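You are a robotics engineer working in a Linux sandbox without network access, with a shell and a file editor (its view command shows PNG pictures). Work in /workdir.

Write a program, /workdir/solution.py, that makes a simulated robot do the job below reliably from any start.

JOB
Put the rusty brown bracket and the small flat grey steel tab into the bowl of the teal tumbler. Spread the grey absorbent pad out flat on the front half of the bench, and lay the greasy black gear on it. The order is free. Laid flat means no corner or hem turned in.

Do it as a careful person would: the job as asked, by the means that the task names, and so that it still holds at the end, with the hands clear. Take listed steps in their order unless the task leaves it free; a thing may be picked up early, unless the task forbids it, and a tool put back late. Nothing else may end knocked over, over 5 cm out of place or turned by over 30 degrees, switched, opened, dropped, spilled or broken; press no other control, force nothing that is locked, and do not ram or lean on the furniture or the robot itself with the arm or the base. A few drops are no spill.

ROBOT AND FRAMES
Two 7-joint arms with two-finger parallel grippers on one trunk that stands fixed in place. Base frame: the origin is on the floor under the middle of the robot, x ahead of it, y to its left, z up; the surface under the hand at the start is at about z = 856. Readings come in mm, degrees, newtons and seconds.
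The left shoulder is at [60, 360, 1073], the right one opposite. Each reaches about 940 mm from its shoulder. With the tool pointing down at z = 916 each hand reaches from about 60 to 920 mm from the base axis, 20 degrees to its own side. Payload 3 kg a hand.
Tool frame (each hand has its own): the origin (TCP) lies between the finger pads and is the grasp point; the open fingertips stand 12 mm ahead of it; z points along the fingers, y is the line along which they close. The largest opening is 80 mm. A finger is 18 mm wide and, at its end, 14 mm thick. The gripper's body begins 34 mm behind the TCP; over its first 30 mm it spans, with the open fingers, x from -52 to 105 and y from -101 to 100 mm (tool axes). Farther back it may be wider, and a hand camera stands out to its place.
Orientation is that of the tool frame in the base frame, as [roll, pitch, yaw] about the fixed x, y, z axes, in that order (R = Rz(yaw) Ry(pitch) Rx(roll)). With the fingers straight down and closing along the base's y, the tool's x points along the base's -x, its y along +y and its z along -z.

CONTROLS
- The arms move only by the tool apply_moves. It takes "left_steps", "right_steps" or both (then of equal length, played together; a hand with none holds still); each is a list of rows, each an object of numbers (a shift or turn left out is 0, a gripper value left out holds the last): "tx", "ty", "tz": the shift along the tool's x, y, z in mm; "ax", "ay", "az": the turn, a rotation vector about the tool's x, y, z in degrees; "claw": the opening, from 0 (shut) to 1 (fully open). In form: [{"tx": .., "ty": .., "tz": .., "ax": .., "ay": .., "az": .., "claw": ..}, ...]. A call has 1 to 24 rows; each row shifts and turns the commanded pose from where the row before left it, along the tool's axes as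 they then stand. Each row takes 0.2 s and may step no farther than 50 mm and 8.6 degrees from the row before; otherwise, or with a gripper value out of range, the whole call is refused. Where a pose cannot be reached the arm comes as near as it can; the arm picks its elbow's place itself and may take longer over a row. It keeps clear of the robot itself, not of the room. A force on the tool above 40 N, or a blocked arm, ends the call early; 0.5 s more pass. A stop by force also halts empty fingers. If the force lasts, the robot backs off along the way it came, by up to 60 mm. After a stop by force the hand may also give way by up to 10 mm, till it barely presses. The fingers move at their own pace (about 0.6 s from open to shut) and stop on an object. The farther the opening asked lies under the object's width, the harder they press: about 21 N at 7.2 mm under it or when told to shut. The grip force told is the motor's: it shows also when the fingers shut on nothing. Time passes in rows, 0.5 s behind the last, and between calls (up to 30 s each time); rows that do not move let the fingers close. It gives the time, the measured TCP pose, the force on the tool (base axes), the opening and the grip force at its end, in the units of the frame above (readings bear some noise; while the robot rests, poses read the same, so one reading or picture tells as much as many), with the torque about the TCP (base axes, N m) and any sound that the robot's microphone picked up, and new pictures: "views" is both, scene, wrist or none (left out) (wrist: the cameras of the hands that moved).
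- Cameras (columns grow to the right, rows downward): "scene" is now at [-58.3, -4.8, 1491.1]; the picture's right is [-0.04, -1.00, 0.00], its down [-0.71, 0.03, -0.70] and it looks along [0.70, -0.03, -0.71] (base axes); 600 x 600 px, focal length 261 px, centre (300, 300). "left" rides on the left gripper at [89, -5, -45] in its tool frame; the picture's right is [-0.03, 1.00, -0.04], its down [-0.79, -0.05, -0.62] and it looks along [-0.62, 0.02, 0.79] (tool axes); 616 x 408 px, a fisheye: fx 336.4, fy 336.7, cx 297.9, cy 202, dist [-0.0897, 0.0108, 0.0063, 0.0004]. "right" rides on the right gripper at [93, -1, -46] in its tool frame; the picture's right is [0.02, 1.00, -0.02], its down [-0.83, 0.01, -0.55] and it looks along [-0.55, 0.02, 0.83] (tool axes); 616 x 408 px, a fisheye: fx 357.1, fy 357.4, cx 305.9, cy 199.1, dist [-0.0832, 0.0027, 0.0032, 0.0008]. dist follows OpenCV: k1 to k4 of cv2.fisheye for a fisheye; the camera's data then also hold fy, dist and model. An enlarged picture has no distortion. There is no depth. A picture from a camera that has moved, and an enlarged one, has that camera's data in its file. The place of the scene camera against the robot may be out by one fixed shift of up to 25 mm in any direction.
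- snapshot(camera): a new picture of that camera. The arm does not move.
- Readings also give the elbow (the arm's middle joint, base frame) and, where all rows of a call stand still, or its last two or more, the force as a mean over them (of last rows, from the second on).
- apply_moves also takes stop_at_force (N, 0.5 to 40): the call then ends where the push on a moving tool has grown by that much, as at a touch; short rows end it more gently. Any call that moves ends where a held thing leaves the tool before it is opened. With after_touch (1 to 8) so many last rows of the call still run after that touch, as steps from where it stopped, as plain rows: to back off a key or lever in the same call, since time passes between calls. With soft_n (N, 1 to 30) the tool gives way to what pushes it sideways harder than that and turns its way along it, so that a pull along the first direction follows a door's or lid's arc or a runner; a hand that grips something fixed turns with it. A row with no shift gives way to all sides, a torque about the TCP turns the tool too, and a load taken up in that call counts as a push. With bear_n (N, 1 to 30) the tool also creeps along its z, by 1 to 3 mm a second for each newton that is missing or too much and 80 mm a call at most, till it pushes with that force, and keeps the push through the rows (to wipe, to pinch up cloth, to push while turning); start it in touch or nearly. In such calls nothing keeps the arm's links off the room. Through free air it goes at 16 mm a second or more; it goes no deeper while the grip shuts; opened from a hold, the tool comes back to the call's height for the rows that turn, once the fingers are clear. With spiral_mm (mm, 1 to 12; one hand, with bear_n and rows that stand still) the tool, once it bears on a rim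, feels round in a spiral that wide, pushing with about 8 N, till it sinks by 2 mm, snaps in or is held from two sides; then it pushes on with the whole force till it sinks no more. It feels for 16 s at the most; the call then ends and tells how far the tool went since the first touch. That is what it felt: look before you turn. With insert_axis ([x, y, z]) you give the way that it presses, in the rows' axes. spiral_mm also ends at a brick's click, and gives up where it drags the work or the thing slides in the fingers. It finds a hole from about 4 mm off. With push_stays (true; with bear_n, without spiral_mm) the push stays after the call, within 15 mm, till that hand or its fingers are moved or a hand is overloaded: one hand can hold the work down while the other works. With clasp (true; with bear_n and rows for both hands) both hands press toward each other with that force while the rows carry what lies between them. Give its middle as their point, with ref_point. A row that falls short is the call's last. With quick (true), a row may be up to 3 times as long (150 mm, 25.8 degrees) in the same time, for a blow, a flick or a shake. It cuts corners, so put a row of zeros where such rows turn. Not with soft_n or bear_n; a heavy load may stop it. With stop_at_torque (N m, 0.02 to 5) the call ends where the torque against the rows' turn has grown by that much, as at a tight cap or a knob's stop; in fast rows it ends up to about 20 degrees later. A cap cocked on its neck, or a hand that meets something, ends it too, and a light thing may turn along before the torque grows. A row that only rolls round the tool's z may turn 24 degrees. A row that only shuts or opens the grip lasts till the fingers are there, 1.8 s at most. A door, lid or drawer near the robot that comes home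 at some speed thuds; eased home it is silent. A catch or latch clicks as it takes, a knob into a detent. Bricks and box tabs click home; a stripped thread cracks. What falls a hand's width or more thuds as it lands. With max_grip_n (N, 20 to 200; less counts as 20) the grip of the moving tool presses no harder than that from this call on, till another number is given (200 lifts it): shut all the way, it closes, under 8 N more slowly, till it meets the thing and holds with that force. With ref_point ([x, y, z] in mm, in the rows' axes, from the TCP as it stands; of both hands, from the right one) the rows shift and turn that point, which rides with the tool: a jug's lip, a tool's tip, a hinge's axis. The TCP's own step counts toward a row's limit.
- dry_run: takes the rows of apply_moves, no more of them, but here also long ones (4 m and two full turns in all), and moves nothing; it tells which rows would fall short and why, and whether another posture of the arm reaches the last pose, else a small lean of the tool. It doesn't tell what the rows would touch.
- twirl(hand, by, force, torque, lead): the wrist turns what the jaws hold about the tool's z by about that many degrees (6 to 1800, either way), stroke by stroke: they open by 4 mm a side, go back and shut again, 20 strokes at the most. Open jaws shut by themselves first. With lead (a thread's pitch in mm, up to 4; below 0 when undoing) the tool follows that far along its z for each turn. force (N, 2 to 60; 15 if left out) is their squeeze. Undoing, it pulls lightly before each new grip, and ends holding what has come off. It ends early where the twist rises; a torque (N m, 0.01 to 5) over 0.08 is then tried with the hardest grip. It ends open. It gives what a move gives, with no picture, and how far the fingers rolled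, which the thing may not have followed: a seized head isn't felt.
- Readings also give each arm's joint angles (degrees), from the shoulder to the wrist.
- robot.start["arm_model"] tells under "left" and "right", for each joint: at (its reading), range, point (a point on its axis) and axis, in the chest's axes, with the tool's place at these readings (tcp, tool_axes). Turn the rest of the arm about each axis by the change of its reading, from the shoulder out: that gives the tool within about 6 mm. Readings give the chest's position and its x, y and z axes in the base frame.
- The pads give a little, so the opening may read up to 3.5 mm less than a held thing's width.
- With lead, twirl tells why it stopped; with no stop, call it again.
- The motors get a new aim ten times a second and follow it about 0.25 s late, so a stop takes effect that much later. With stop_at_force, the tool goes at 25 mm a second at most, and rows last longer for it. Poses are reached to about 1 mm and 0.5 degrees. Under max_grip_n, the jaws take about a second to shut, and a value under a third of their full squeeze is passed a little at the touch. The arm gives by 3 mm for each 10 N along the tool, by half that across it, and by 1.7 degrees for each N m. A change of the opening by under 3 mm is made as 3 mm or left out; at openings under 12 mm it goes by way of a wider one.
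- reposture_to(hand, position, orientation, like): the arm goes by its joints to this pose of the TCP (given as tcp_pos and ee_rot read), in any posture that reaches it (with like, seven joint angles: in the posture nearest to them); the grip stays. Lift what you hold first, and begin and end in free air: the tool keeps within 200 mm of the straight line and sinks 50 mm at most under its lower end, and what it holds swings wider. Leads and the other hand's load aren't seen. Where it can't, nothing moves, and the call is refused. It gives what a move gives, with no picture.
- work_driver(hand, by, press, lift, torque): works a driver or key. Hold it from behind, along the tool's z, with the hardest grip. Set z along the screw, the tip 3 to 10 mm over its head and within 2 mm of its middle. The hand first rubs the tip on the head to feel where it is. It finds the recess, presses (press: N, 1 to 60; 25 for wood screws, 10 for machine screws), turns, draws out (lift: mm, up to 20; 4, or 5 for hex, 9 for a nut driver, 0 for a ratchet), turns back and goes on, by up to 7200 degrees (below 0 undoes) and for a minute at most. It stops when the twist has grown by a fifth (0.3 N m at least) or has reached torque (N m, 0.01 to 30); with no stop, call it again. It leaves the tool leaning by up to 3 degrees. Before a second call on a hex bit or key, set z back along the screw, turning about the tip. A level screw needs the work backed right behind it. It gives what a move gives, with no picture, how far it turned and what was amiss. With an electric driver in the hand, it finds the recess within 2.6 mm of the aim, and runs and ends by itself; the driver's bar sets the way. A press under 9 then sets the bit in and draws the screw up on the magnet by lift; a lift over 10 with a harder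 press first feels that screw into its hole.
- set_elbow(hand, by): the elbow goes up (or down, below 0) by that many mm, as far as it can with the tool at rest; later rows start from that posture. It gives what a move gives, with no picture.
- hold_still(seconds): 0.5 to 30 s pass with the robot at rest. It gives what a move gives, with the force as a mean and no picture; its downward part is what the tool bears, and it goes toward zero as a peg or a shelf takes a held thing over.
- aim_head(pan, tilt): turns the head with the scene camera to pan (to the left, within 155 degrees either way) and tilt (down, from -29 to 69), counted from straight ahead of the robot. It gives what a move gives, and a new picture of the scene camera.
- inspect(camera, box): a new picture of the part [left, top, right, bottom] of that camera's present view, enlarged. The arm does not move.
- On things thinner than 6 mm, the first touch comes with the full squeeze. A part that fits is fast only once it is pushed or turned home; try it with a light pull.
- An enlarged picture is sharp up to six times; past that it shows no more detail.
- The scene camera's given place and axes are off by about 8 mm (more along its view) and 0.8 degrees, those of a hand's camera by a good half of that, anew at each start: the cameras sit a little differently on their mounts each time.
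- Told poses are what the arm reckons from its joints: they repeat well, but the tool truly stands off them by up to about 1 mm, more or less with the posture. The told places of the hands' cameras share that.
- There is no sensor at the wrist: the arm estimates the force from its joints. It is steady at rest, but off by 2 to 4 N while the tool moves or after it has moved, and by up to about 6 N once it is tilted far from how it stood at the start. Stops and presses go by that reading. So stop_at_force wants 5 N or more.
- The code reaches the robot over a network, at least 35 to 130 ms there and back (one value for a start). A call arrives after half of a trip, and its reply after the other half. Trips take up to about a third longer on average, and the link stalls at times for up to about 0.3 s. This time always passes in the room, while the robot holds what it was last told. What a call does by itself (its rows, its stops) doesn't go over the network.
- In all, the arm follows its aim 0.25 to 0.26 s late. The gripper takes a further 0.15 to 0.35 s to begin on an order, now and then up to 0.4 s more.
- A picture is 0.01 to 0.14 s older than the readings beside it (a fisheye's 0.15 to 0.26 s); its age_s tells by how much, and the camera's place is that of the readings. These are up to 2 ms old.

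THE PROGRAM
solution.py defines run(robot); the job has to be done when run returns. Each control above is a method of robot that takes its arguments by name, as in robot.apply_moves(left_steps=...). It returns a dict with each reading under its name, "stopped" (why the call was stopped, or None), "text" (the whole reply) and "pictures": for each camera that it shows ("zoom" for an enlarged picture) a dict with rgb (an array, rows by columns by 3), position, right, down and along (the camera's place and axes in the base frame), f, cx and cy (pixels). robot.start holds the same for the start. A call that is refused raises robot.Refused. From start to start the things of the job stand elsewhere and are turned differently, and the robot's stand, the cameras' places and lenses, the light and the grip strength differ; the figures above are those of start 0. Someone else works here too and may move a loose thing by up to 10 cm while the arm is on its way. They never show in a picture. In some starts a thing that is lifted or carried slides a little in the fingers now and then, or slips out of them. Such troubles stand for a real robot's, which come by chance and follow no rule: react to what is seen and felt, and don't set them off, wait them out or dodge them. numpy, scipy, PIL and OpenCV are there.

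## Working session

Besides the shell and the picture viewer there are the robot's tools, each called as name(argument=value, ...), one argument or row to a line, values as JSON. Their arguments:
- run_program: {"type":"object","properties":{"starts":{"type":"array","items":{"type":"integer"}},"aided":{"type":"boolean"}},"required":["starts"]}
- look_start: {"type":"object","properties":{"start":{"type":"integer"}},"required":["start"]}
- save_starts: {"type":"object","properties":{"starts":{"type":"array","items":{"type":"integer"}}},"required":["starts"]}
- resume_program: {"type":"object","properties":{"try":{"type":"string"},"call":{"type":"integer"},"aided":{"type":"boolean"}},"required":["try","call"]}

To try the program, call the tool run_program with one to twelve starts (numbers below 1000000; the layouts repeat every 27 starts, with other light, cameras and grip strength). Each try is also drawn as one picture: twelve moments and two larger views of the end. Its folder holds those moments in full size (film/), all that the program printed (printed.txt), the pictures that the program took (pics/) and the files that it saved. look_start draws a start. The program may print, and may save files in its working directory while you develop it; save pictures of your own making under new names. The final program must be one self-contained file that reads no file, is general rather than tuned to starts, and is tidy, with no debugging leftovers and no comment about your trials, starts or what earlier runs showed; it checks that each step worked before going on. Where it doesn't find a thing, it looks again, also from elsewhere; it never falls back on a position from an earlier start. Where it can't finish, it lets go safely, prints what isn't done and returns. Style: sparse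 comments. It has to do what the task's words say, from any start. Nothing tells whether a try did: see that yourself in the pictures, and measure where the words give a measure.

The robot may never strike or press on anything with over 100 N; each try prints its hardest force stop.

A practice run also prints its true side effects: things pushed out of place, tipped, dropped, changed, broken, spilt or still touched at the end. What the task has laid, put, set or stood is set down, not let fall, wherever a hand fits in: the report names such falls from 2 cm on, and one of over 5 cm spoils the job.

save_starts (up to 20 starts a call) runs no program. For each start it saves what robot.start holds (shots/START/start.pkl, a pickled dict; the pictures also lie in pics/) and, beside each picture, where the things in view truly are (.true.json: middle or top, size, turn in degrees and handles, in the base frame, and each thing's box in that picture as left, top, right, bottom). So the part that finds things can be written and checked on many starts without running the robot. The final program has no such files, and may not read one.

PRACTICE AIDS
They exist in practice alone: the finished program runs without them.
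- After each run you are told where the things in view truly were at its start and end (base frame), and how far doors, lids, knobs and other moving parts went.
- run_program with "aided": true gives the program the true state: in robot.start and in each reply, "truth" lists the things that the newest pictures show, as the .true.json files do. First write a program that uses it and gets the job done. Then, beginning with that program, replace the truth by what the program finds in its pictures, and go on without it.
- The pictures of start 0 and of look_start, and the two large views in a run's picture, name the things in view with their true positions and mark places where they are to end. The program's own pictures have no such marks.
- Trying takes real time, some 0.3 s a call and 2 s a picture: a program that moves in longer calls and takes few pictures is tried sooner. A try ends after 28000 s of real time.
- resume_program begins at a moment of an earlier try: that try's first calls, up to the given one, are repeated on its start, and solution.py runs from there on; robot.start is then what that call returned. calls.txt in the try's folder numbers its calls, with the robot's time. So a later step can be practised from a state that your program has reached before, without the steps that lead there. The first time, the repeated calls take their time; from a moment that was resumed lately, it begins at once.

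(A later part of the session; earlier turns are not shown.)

View /tmp/v049.png

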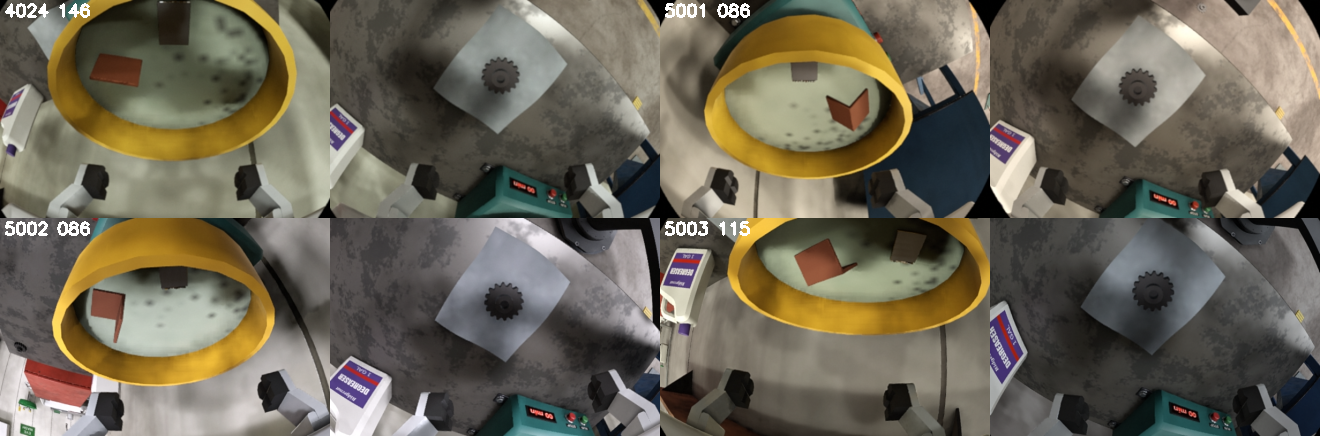

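View /tmp/v050.png

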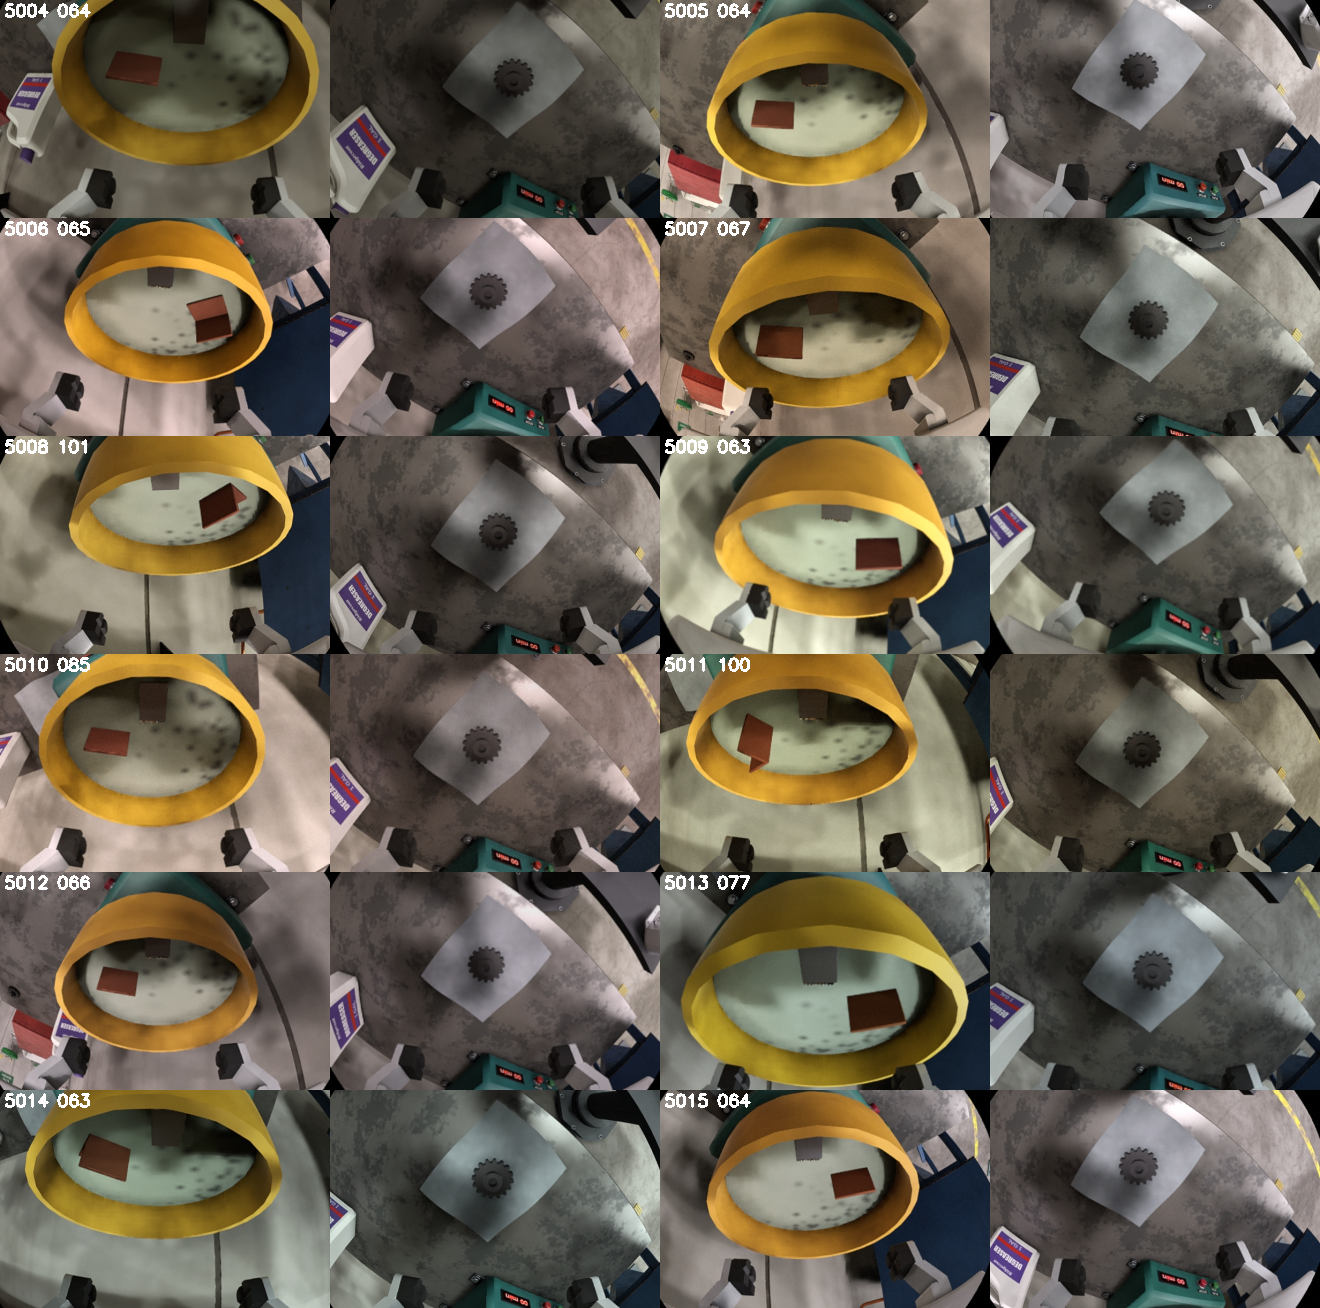

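View /tmp/v051.png

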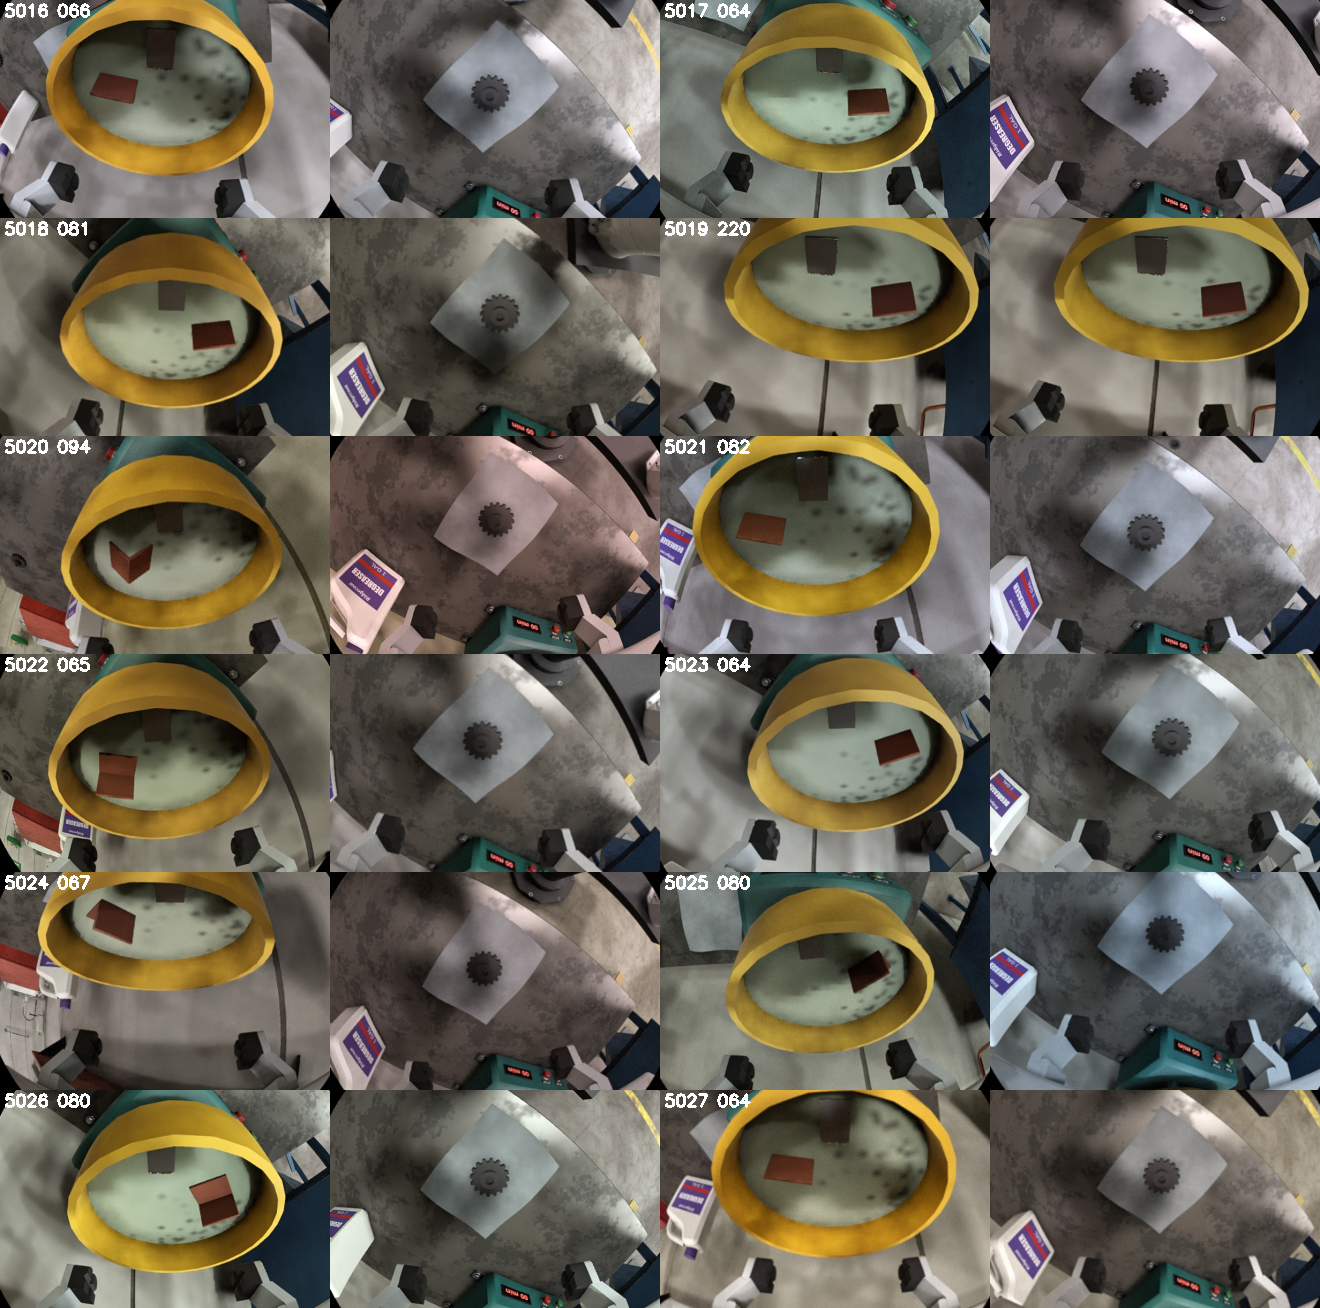

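View /workdir/dev/a.png

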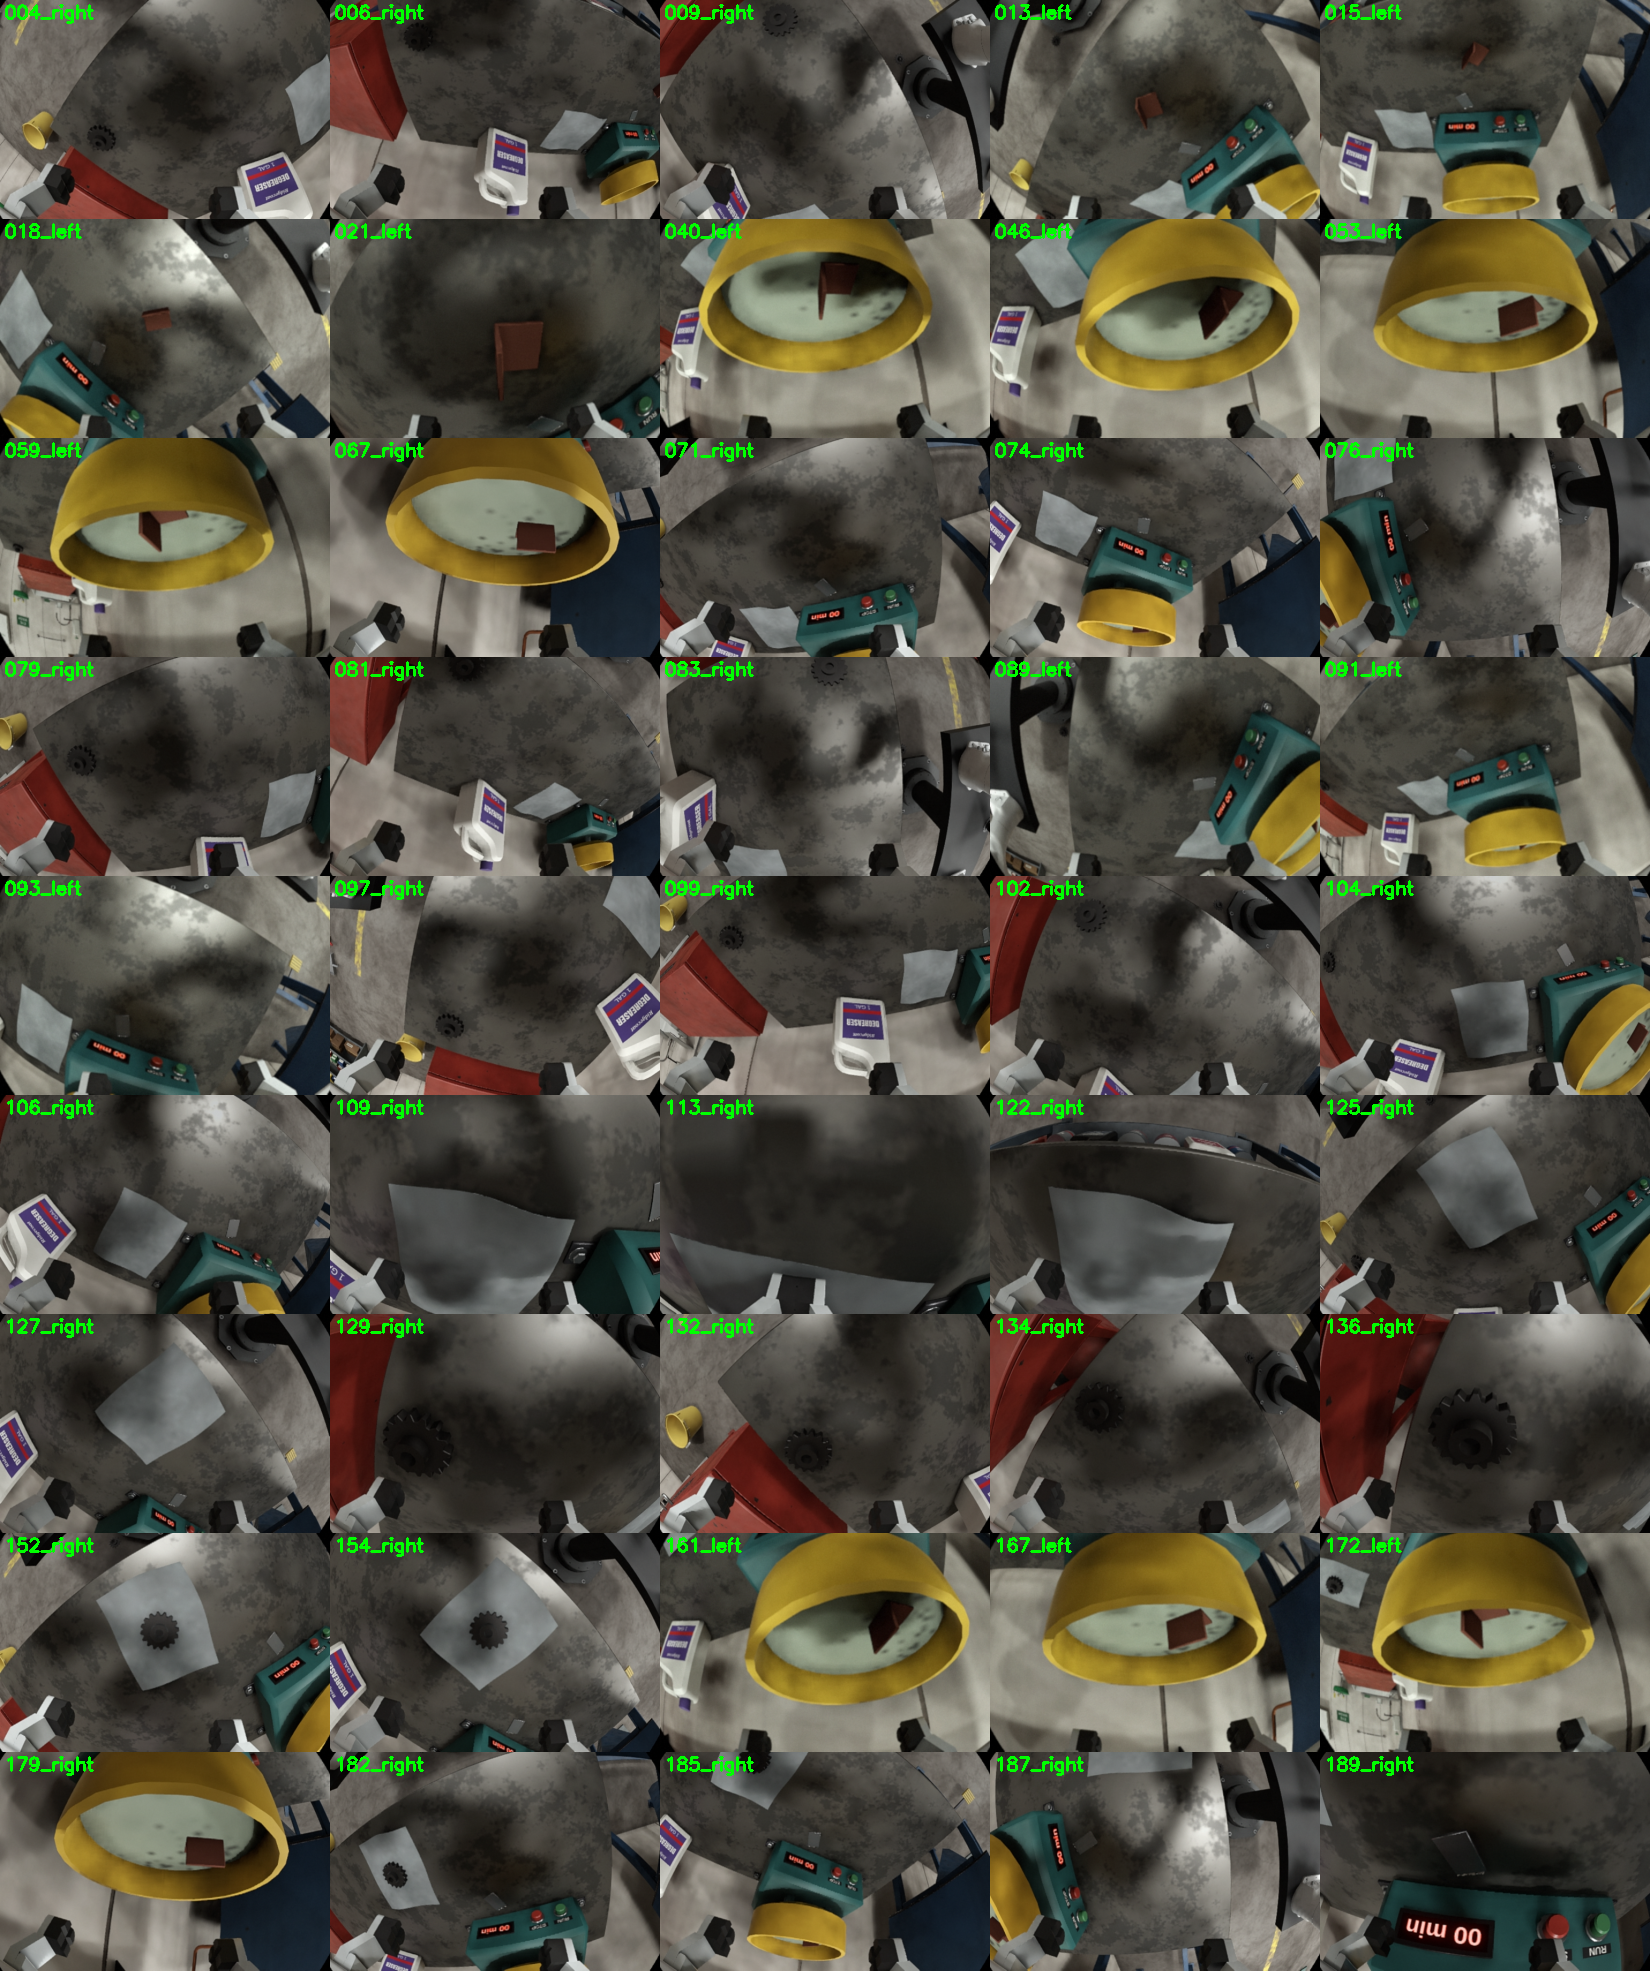

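```bash
cd /workdir && ls dev dev/src && wc -l solution.py dev/src/*.py && cat dev/src/10_head.py dev/src/20_view.py dev/src/40_parts.py
```

```text
dev:
a.png
b1.py
build.sh
c1.py
c1.txt
c2.py
c2.txt
c3.py
c4.py
cov.py
crops.py
d1.py
d2.py
data.py
deploy.sh
e1.py
ed.py
fake.py
g1.py
g2.py
good_026.py
good_027.py
good_032.py
good_046.py
good_049.py
harness.py
l1.py
lib.py
m1.py
mk.py
moved.py
p1.py
p2.py
rdeploy.sh
resume_tail.py
sheet.py
show.sh
slips.py
sol.py
src
src_dbg
stress.py
summ.py
t1.py
t2.py
t3.py
t4.py
t5.py
t6.py
t7.py
t8.py
t9.py
touches.py
tr.sh
truth.py
ver.py
w1.py
x1.py
x2.py
x3.py
x4.py
x5.py
x6.py
xbase.py
xs.py

dev/src:
10_head.py
20_view.py
30_room.py
40_parts.py
50_arm.py
60_motion.py
65_scout.py
70_job.py
  1537 solution.py
   117 dev/src/10_head.py
   135 dev/src/20_view.py
   134 dev/src/30_room.py
   171 dev/src/40_parts.py
   197 dev/src/50_arm.py
   246 dev/src/60_motion.py
   213 dev/src/65_scout.py
   324 dev/src/70_job.py
  3074 total
"""Bracket and tab into the tumbler's bowl; pad flat on the bench's front half, gear on the pad.

Lengths are in mm and angles in degrees. The bench frame has its origin in the middle of the
top's front edge: u runs toward the wall, v to the left. A tool pose is [x, y, z, yaw, lean]:
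fingers down, leaning toward the direction yaw, with the hand camera on the opposite side.
"""
import itertools
from collections import namedtuple

import cv2
import numpy as np
from scipy import ndimage
from scipy.optimize import least_squares, minimize
from scipy.spatial.transform import Rotation

HANDS = ('left', 'right')
BENCH_DEPTH, BENCH_LENGTH, BENCH_ROUGH_Z = 600, 1100, 860
BOWL_ON_BENCH, BEFORE_BOWL = (470, 300), (246, 260)
BOWL_RADIUS, BOWL_WALL = 134, 9
BOWL_FOOT, BOWL_FILL, BOWL_RIM = 168, 195, 250
JUG, JUG_LABEL = ((-22, -92, 0), (100, 92, 280)), ((0, -58, 18), (0, 58, 135))
PAD_SIZE = (216, 176)
FINGERTIP, FULL_OPENING, RELEASE = 12, 80, 12
HOVER, CARRY = 90, 65
TOUCH_FORCE = 6
MOUNT_PLAY = np.array([3, 3, 4, 0.35, 0.35, 0.35])
UP = np.array([0., 0., 1.])

# Fixed furniture, as boxes (lowest corner, highest corner) in the bench frame.
TUMBLER = {
    'body': ((348, 163, 0), (595, 437, 125)),
    'front feet': ((360, 133, 0), (392, 467, 22)),
    'back feet': ((540, 133, 0), (576, 467, 22)),
    'buttons': ((330, 318, 30), (350, 412, 70)),
}
FURNITURE = {
    **TUMBLER,
    'shelf': ((440, -800, 530), (700, 650, 850)),
    'wall': ((620, -3000, -900), (900, 3000, 2000)),
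    'cabinet': ((-50, 770, -200), (700, 1800, 590)),
    'washer': ((20, -1500, -900), (700, -620, 80)),
}
BENCH_TOP = ((0, -BENCH_LENGTH / 2, -60), (BENCH_DEPTH, BENCH_LENGTH / 2, 0))

# Radius and height of an upright cylinder that holds each loose part.
BULK = {'bracket': (32, 46), 'tab': (28, 4), 'gear': (37, 28)}


class Trouble(Exception):
    """A step did not work out."""


class DeadEnd(Trouble):
    """A step did not work out, and would not if it were tried again at once."""


def wrap(angle, period=360):
    return (angle + period / 2) % period - period / 2


def heading(angle):
    return np.array([np.cos(np.radians(angle)), np.sin(np.radians(angle)), 0.])


def bearing(vector):
    return np.degrees(np.arctan2(vector[1], vector[0]))


def turn(angle):
    c, s = np.cos(np.radians(angle)), np.sin(np.radians(angle))
    return np.array([[c, -s, 0], [s, c, 0], [0, 0, 1]])


def apart(a, b):
    return np.hypot(a[0] - b[0], a[1] - b[1])


def box_corners(low, high):
    return np.array(list(itertools.product(*zip(low, high))), float)


def peaks(image, spacing, count):
    cells = np.argwhere((image == ndimage.maximum_filter(image, spacing)) & (image > 0))
    return sorted(map(tuple, cells), key=lambda cell: -image[cell])[:count]


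def climb(score, start, strides):
    """The nearest maximum of a score, and its value."""
    simplex = start + np.vstack([np.zeros(len(start)), np.diag(strides)])
    fit = minimize(lambda x: -score(x), start, method='Nelder-Mead',
                   options={'initial_simplex': simplex, 'xatol': 0.2, 'fatol': 1})
    return fit.x, -fit.fun


class Frame:
    """A place and a turn about the vertical."""

    def __init__(self, origin, yaw=0.):
        self.origin, self.yaw, self.axes = np.array(origin, float), float(yaw), turn(yaw)

    def world(self, points):
        return self.origin + np.asarray(points, float) @ self.axes.T

    def local(self, points):
        return (np.asarray(points, float) - self.origin) @ self.axes

    def grid(self, u_range, v_range, step, height=0.):
        u, v = np.meshgrid(np.arange(*u_range, step), np.arange(*v_range, step), indexing='ij')
        return self.world(np.stack([u, v, np.full(u.shape, height)], -1))


def on_bench(bench, points, inset=0.):
    local = bench.local(points)
    return ((np.abs(local[..., 0] - BENCH_DEPTH / 2) < BENCH_DEPTH / 2 - inset)
            & (np.abs(local[..., 1]) < BENCH_LENGTH / 2 - inset))


# ---------------------------------------------------------------- pictures

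def colour_cast(rgb):
    pixels = cv2.blur(rgb, (3, 3)).reshape(-1, 3).astype(np.float32)
    low, high = pixels.min(1), pixels.max(1)
    greys = pixels[(low > 30) & (high < 235) & (low > 0.6 * high)]
    return np.median(greys / greys.mean(1, keepdims=True), 0)


class View:
    """A white-balanced picture with its camera."""

    def __init__(self, picture, cast, camera=None):
        self.camera = camera
        self.rgb = picture['rgb'].astype(np.float32) / cast
        self.centre = np.array([picture['cx'], picture['cy']]) - 0.5
        self.focal = np.array([picture['f'], picture.get('fy', picture['f'])])
        self.dist = picture['dist'] if picture.get('model') == 'fisheye' else None
        axes = Rotation.from_matrix(np.column_stack([picture[k] for k in ('right', 'down', 'along')]))
        self.told = np.array(picture['position'], float), axes.as_matrix()
        self.position, self.axes = self.told
        self.clear = np.ones(self.rgb.shape[:2], bool)
        if self.dist is not None:
            rows, columns = np.indices(self.clear.shape)
            self.clear = np.hypot(columns - self.centre[0], rows - self.centre[1]) < 325
        red, green, blue = cv2.split(cv2.GaussianBlur(self.rgb, (0, 0), 0.8))
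        self.grey = (red + green + blue) / 3
        self.redness = (red - green) / (red + green + 8)
        self.yellowness = (green - blue) / (green + blue + 8)

    def correct(self, error):
        """Applies a mounting error: a shift and a turn in the camera's own axes."""
        position, axes = self.told
        self.position = position + axes @ error[:3]
        self.axes = axes @ Rotation.from_rotvec(error[3:], degrees=True).as_matrix()

    def _bend(self, angle):
        return np.polyval([*self.dist[::-1], 1], np.minimum(angle, 1.4) ** 2)

    def project(self, points):
        local = (np.asarray(points, float) - self.position) @ self.axes
        if self.dist is None:
            scale = 1 / np.maximum(local[..., 2], 1e-3)
        else:
            radius = np.hypot(local[..., 0], local[..., 1]) + 1e-9
            angle = np.arctan2(radius, local[..., 2])
            scale = angle * self._bend(angle) / radius
        return self.centre + self.focal * local[..., :2] * scale[..., None]

    def rays(self, pixels):
        flat = (np.asarray(pixels, float) - self.centre) / self.focal
        radius = np.linalg.norm(flat, axis=-1, keepdims=True) + 1e-9
        angle = np.arctan(radius)
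        if self.dist is not None:
            for _ in range(8):
                angle = radius / self._bend(angle)
        return np.concatenate([flat / radius * np.sin(angle), np.cos(angle)], -1) @ self.axes.T

    def on_level(self, pixels, z):
        rays = self.rays(pixels)
        return self.position + rays * (z - self.position[2]) / np.minimum(rays[..., 2:], -1e-3)

    def sample(self, image, grid, clear=None):
        """The image at a grid of points, and where that grid is in clear view."""
        pixels = self.project(grid).astype(np.float32)
        values = cv2.remap(image.astype(np.float32), pixels, None, cv2.INTER_LINEAR,
                           borderMode=cv2.BORDER_REPLICATE)
        clear = self.clear if clear is None else clear
        return values, cv2.remap(clear.astype(np.uint8), pixels, None, cv2.INTER_NEAREST) > 0

    def hits(self, origin, axes, boxes):
        """The pixels that look at any of these boxes, given in a frame of their own."""
        height, width = self.clear.shape
        rays = self.rays(np.stack(np.meshgrid(np.arange(1.5, width, 4), np.arange(1.5, height, 4)), -1))
        rays, eye = rays @ axes + 1e-9, (self.position - origin) @ axes
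        hit = np.zeros(rays.shape[:2], bool)
        for box in boxes:
            spans = (np.array(box) - eye)[:, None, None] / rays
            hit |= np.maximum(spans.min(0).max(2), 0) < spans.max(0).min(2)
        return cv2.resize(hit.astype(np.uint8), (width, height)) > 0

    def hide_gripper(self, tcp, axes, opening):
        half = opening / 2
        finger = np.array([((-14, half - 10, -12), (14, half + 24, 19)),
                           ((-15, half - 4, -40), (15, half + 44, -4))])
        palm = (-25, -110, -45), (25, 110, -27)
        self.clear &= ~self.hits(tcp, axes, [*finger, *finger * [1, -1, 1], palm])

    def yellow(self):
        sure = (self.yellowness > 0.27) & (self.redness > 0) & (self.redness < 0.45 * self.yellowness)
        strength = cv2.blur(self.rgb[..., 1] - self.rgb[..., 2], (3, 3))
        return ndimage.maximum_filter(sure, 5) & (strength > ndimage.maximum_filter(strength, 7) / 2)

    def teal(self):
        return (self.redness < -0.14) & (np.abs(self.yellowness + 0.01) < 0.08)

    def rusty(self):
        rusty = (self.redness > 0.14) & (self.yellowness > -0.03) & (self.yellowness < 1.5 * self.redness)
        return cv2.medianBlur(rusty.astype(np.uint8), 3) > 0

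    def purple(self):
        purple = (self.yellowness < -0.14) & (self.redness > 0.02) & (self.grey > 25)
        return ndimage.binary_closing(purple, np.ones((15, 15)))


def blobs(mask, least):
    """The pixels (column, row) of each connected patch, the largest first."""
    _, labels, stats, _ = cv2.connectedComponentsWithStats(mask.astype(np.uint8))
    areas = stats[1:, cv2.CC_STAT_AREA]
    return [np.argwhere(labels == i + 1)[:, ::-1] for i in np.argsort(-areas) if areas[i] >= least]


def silhouette_match(sights, spot, extent):
    """A function that tells how well some convex bodies cover the marked pixels round the spot."""
    windows = []
    for view, marked, clear in sights:
        pixels = view.project(spot + box_corners((-1, -1, 0), (1, 1, 1)) * extent)
        low, high = np.clip([pixels.min(0), pixels.max(0)], 0, clear.shape[::-1]).astype(int)
        window = np.s_[low[1]:high[1], low[0]:high[0]]
        if clear[window].any():
            windows.append((view, low, (marked & clear)[window], clear[window]))

    def match(bodies):
        shared = either = 0
        for view, low, marked, clear in windows:
            drawn = np.zeros(marked.shape, np.uint8)
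            for corners in np.rint((view.project(bodies) - low) * 16).astype(np.int32):
                cv2.fillConvexPoly(drawn, cv2.convexHull(corners), 1, shift=4)
            shared += np.count_nonzero(drawn & marked)
            either += np.count_nonzero(drawn & clear | marked)
        return shared / max(either, 400)

    return match


# ---------------------------------------------------------------- finding the things

class Part(Frame):
    """A thing as seen: the middle of its footprint, its turn, its size and the face it lies on."""

    def __init__(self, origin, yaw=0., size=(0, 0), face='flat'):
        super().__init__(origin, yaw)
        self.size, self.face = np.array(size, float), face

    def corners(self):
        return self.world(box_corners((*-self.size / 2, 0), (*self.size / 2, 0))[::2])


def rectangle(length, width):
    along = np.linspace(-0.47, 0.47, 32)
    sides = [length / 2 + 1j * width * along, 1j * width / 2 - length * along]
    return np.array([*sides, *np.negative(sides)])


def wheel(radius, tooth=0, teeth=0):
    angles = np.linspace(0, 2 * np.pi, 8 * radius, endpoint=False).reshape(4, -1)
    return (radius + tooth / 2 * np.cos(teeth * angles)) * np.exp(1j * angles)


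# A thing's level rims by their heights, each as four runs of points (complex numbers); the turns
# to try, the grid's step, how far a rim may stray, and the least score that counts as a find.
Outline = namedtuple('Outline', 'rims turns step slack least')
OUTLINES = {
    'tab': Outline([(3, rectangle(50, 30))], range(0, 180, 6), 1.2, 0.6, 0.43),
    'gear': Outline([(0, wheel(33, 6, 16)), (12, wheel(33, 6, 16)), (28, wheel(16)), (28, wheel(8))],
                    np.arange(0, 22, 3.75), 1, 0.6, 0.16),
    'pad': Outline([(4, rectangle(*PAD_SIZE))], range(0, 180, 4), 3, 4, 0.27),
}


class Edges:
    """The edges that some views show on one level, as doubled angles and regardless of contrast."""

    def __init__(self, views, room, grid, slack):
        self.frame, self.step = Frame(grid[0, 0], room.bench.yaw), apart(grid[0, 0], grid[0, 1])
        total, weights = np.zeros(grid.shape[:2], np.complex64), 1e-6
        for view in views:
            clear = room.unobstructed(view) & ~ndimage.maximum_filter(view.rusty(), 3)
            values, seen = view.sample(np.log(view.grey + 10), grid, clear)
            down, right = np.gradient(cv2.GaussianBlur(values, (0, 0), 0.7))
            edges = (down + 1j * right) ** 2
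            edges /= np.abs(edges) / 2 + cv2.GaussianBlur(np.abs(edges), (0, 0), 3) + 0.008 ** 2
            sight = view.position - grid
            weight = (300 * sight[..., 2] / (sight ** 2).sum(2)) ** 2 * ndimage.minimum_filter(seen, 5)
            total += weight * edges
            weights = weights + weight
        self.field, self.seen = ndimage.gaussian_filter(total / weights, slack / self.step), weights > 1e-3

    def _turned(self, rim, yaw):
        rim = rim * np.exp(1j * np.radians(yaw - self.frame.yaw)) / self.step
        tangents = np.gradient(rim, axis=1)
        return np.array([rim.real, rim.imag]), -(tangents / np.abs(tangents)) ** 2

    def scan(self, rim, yaw):
        """The rim's total support with its middle at each cell."""
        cells, normals = self._turned(rim, yaw)
        radius = int(np.abs(cells).max()) + 1
        kernel = np.zeros((2 * radius + 1,) * 2, complex)
        np.add.at(kernel, tuple(np.rint(cells).astype(int) + radius), normals)
        return sum(cv2.filter2D(np.float32(part(self.field)), -1, part(kernel), borderType=cv2.BORDER_CONSTANT)
                   for part in (np.real, np.imag))

    def support(self, rim, x, y, yaw):
        """For each point of the rim, how much of an edge runs along it and whether it is in view."""
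        cells, normals = self._turned(rim, yaw)
        cells += self.frame.local([x, y, 0])[:2, None, None] / self.step
        return np.array([(ndimage.map_coordinates(self.field, cells, order=1) * normals.conj()).real,
                         ndimage.map_coordinates(self.seen, cells, order=0)])


def find_outline(name, views, room, spot, reach, expected=None):
    """The best fit of a thing's rims. All four sides must show, or three where it was expected."""
    rims, turns, step, slack, least = OUTLINES[name]
    radius = np.abs(rims[0][1]).max()
    grid = room.grid_round(spot, reach + radius + 15, step)
    levels = {height: Edges(views, room, grid + height * UP, slack) for height in dict(rims)}

    def score(place):
        support, seen = np.concatenate([levels[height].support(rim, *place) for height, rim in rims], 2)
        sides = np.sort(support.mean(1) / np.maximum(seen.mean(1), 0.5))[bool(expected):]
        return (sides.mean() + sides[0]) / 2

    scans = np.dstack([sum(levels[height].scan(rim, yaw) for height, rim in rims) for yaw in turns])
    within = (np.linalg.norm((grid - spot)[..., :2], axis=2) < reach + 5) & on_bench(room.bench, grid)
    fits = [climb(score, (*grid[cell][:2], turns[scans[cell].argmax()]), (step, step, 2))
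            for cell in peaks(scans.max(2) * within, int(radius / step), 5)]
    place, best = max(fits, key=lambda fit: fit[1], default=(None, 0))
    if best < least:
        return None
    part = measure_pad(*levels.values(), place) if name == 'pad' else Part([*place[:2], 0], place[2])
    part.origin[2] = room.z
    return part


def measure_pad(edges, place):
    """The pad with its size. It lies flat if it has its full size and no corner is missing."""
    fit = climb(lambda x: edges.support(rectangle(*x[3:]), *x[:3])[0].mean(),
                (*place, *PAD_SIZE), (3, 3, 1, -6, -6))[0]
    support, seen = edges.support(rectangle(*fit[3:]), *fit[:3])
    corners = np.roll(support + 1 - seen, 3)[:, :6].mean(1)
    flat = corners.min() > 0.1 and np.all(fit[3:] / PAD_SIZE > 0.95)
    return Part([*place[:2], 0], place[2], PAD_SIZE, 'flat' if flat else 'creased')


def hem_shows(view, room, hem):
    """Whether an edge runs through this frame's origin, along its y."""
    edges = Edges([view], room, room.grid_round(hem.origin, 120, 3) + 6 * UP, 4)
    line = 1j * np.linspace(-70, 70, 32)[None]
    fits = [edges.support(line, *hem.world([off, 0, 0])[:2], hem.yaw) for off in (-9, -3, 3)]
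    return any(support.mean() > 0.3 * max(seen.mean(), 0.7) for support, seen in fits)


def bracket_plates():
    """The corners of the bracket's two plates, for each face that it can rest on."""
    plates = np.array([box_corners((-25, -20, 0), (25, 20, 4)), box_corners((-25, -20, 0), (25, -16, 40))])
    faces = {'leg': plates, 'end': plates[..., ::-1],
             'edges': plates @ Rotation.from_euler('x', -135, degrees=True).as_matrix().T}
    return {face: corners - (corners.min((0, 1)) + np.ptp(corners, (0, 1)) * [0.5, 0.5, 0])
            for face, corners in faces.items()}


def find_bracket(views, room, spot, reach, expected):
    faces = bracket_plates()
    grid = room.grid_round(spot, reach + 20, 3) + 18 * UP
    sights = [(view, view.rusty(), room.unobstructed(view)) for view in views]
    samples = [view.sample(rusty, grid, clear) for view, rusty, clear in sights]
    rust = sum(values * seen for values, seen in samples) / (sum(seen for _, seen in samples) + 0.3)
    rust = cv2.GaussianBlur(rust * on_bench(room.bench, grid), (0, 0), 5)
    spots = [grid[cell] - 18 * UP for cell in peaks(rust, 30, 4) if rust[cell] > 0.06]
    fits = []
    for spot in [expected.origin] if expected else spots:
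        match = silhouette_match(sights, spot, 55)
        tries = [(expected.face, expected.yaw)] if expected else itertools.product(faces, range(0, 360, 45))
        for face, yaw in tries:
            place, score = climb(lambda x: match(Frame([*x[:2], room.z], x[2]).world(faces[face])),
                                 (*spot[:2], yaw), (8, 8, 15))
            fits.append((score, Part([*place[:2], room.z], place[2], face=face)))
    score, part = max(fits, key=lambda fit: fit[0], default=(0, None))
    return part if score > 0.7 else None


def find_thing(name, views, room, spot, reach, expected=None):
    if name == 'bracket':
        part = find_bracket(views, room, spot, reach, expected)
    else:
        part = find_outline(name, views, room, spot, reach, expected)
    return part if part and apart(part.origin, spot) < reach else None


def find_in_bowl(name, view, room):
    """The rusty patch, or the grey one, on the bowl's greenish filling."""
    grid = Frame(room.bowl).grid((-110, 110), (-110, 110), 2, BOWL_FILL + BULK[name][1] / 4)
    at_rim = view.on_level(view.project(grid), room.z + BOWL_RIM)
    rust, seen = view.sample(view.rusty(), grid)
    for points, radius in ((grid, 110), (at_rim, BOWL_RADIUS - BOWL_WALL - 3)):
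        seen &= np.linalg.norm((points - room.bowl)[..., :2], axis=2) < radius
    patch = rust > 0.5
    if name == 'tab':
        seen &= ~ndimage.maximum_filter(patch, 7) & (view.sample(view.grey, grid)[0] > 20)
        tint = view.sample(cv2.blur(view.redness - 0.4 * view.yellowness, (3, 3)), grid)[0]
        patch = seen.any() and tint > np.median(tint[seen]) + 0.022
    for cells in blobs(ndimage.binary_opening(patch & seen, np.ones((3, 3))), 40):
        return Part([*grid[cells[:, 1], cells[:, 0], :2].mean(0), room.z + BOWL_FILL])
    return None
```

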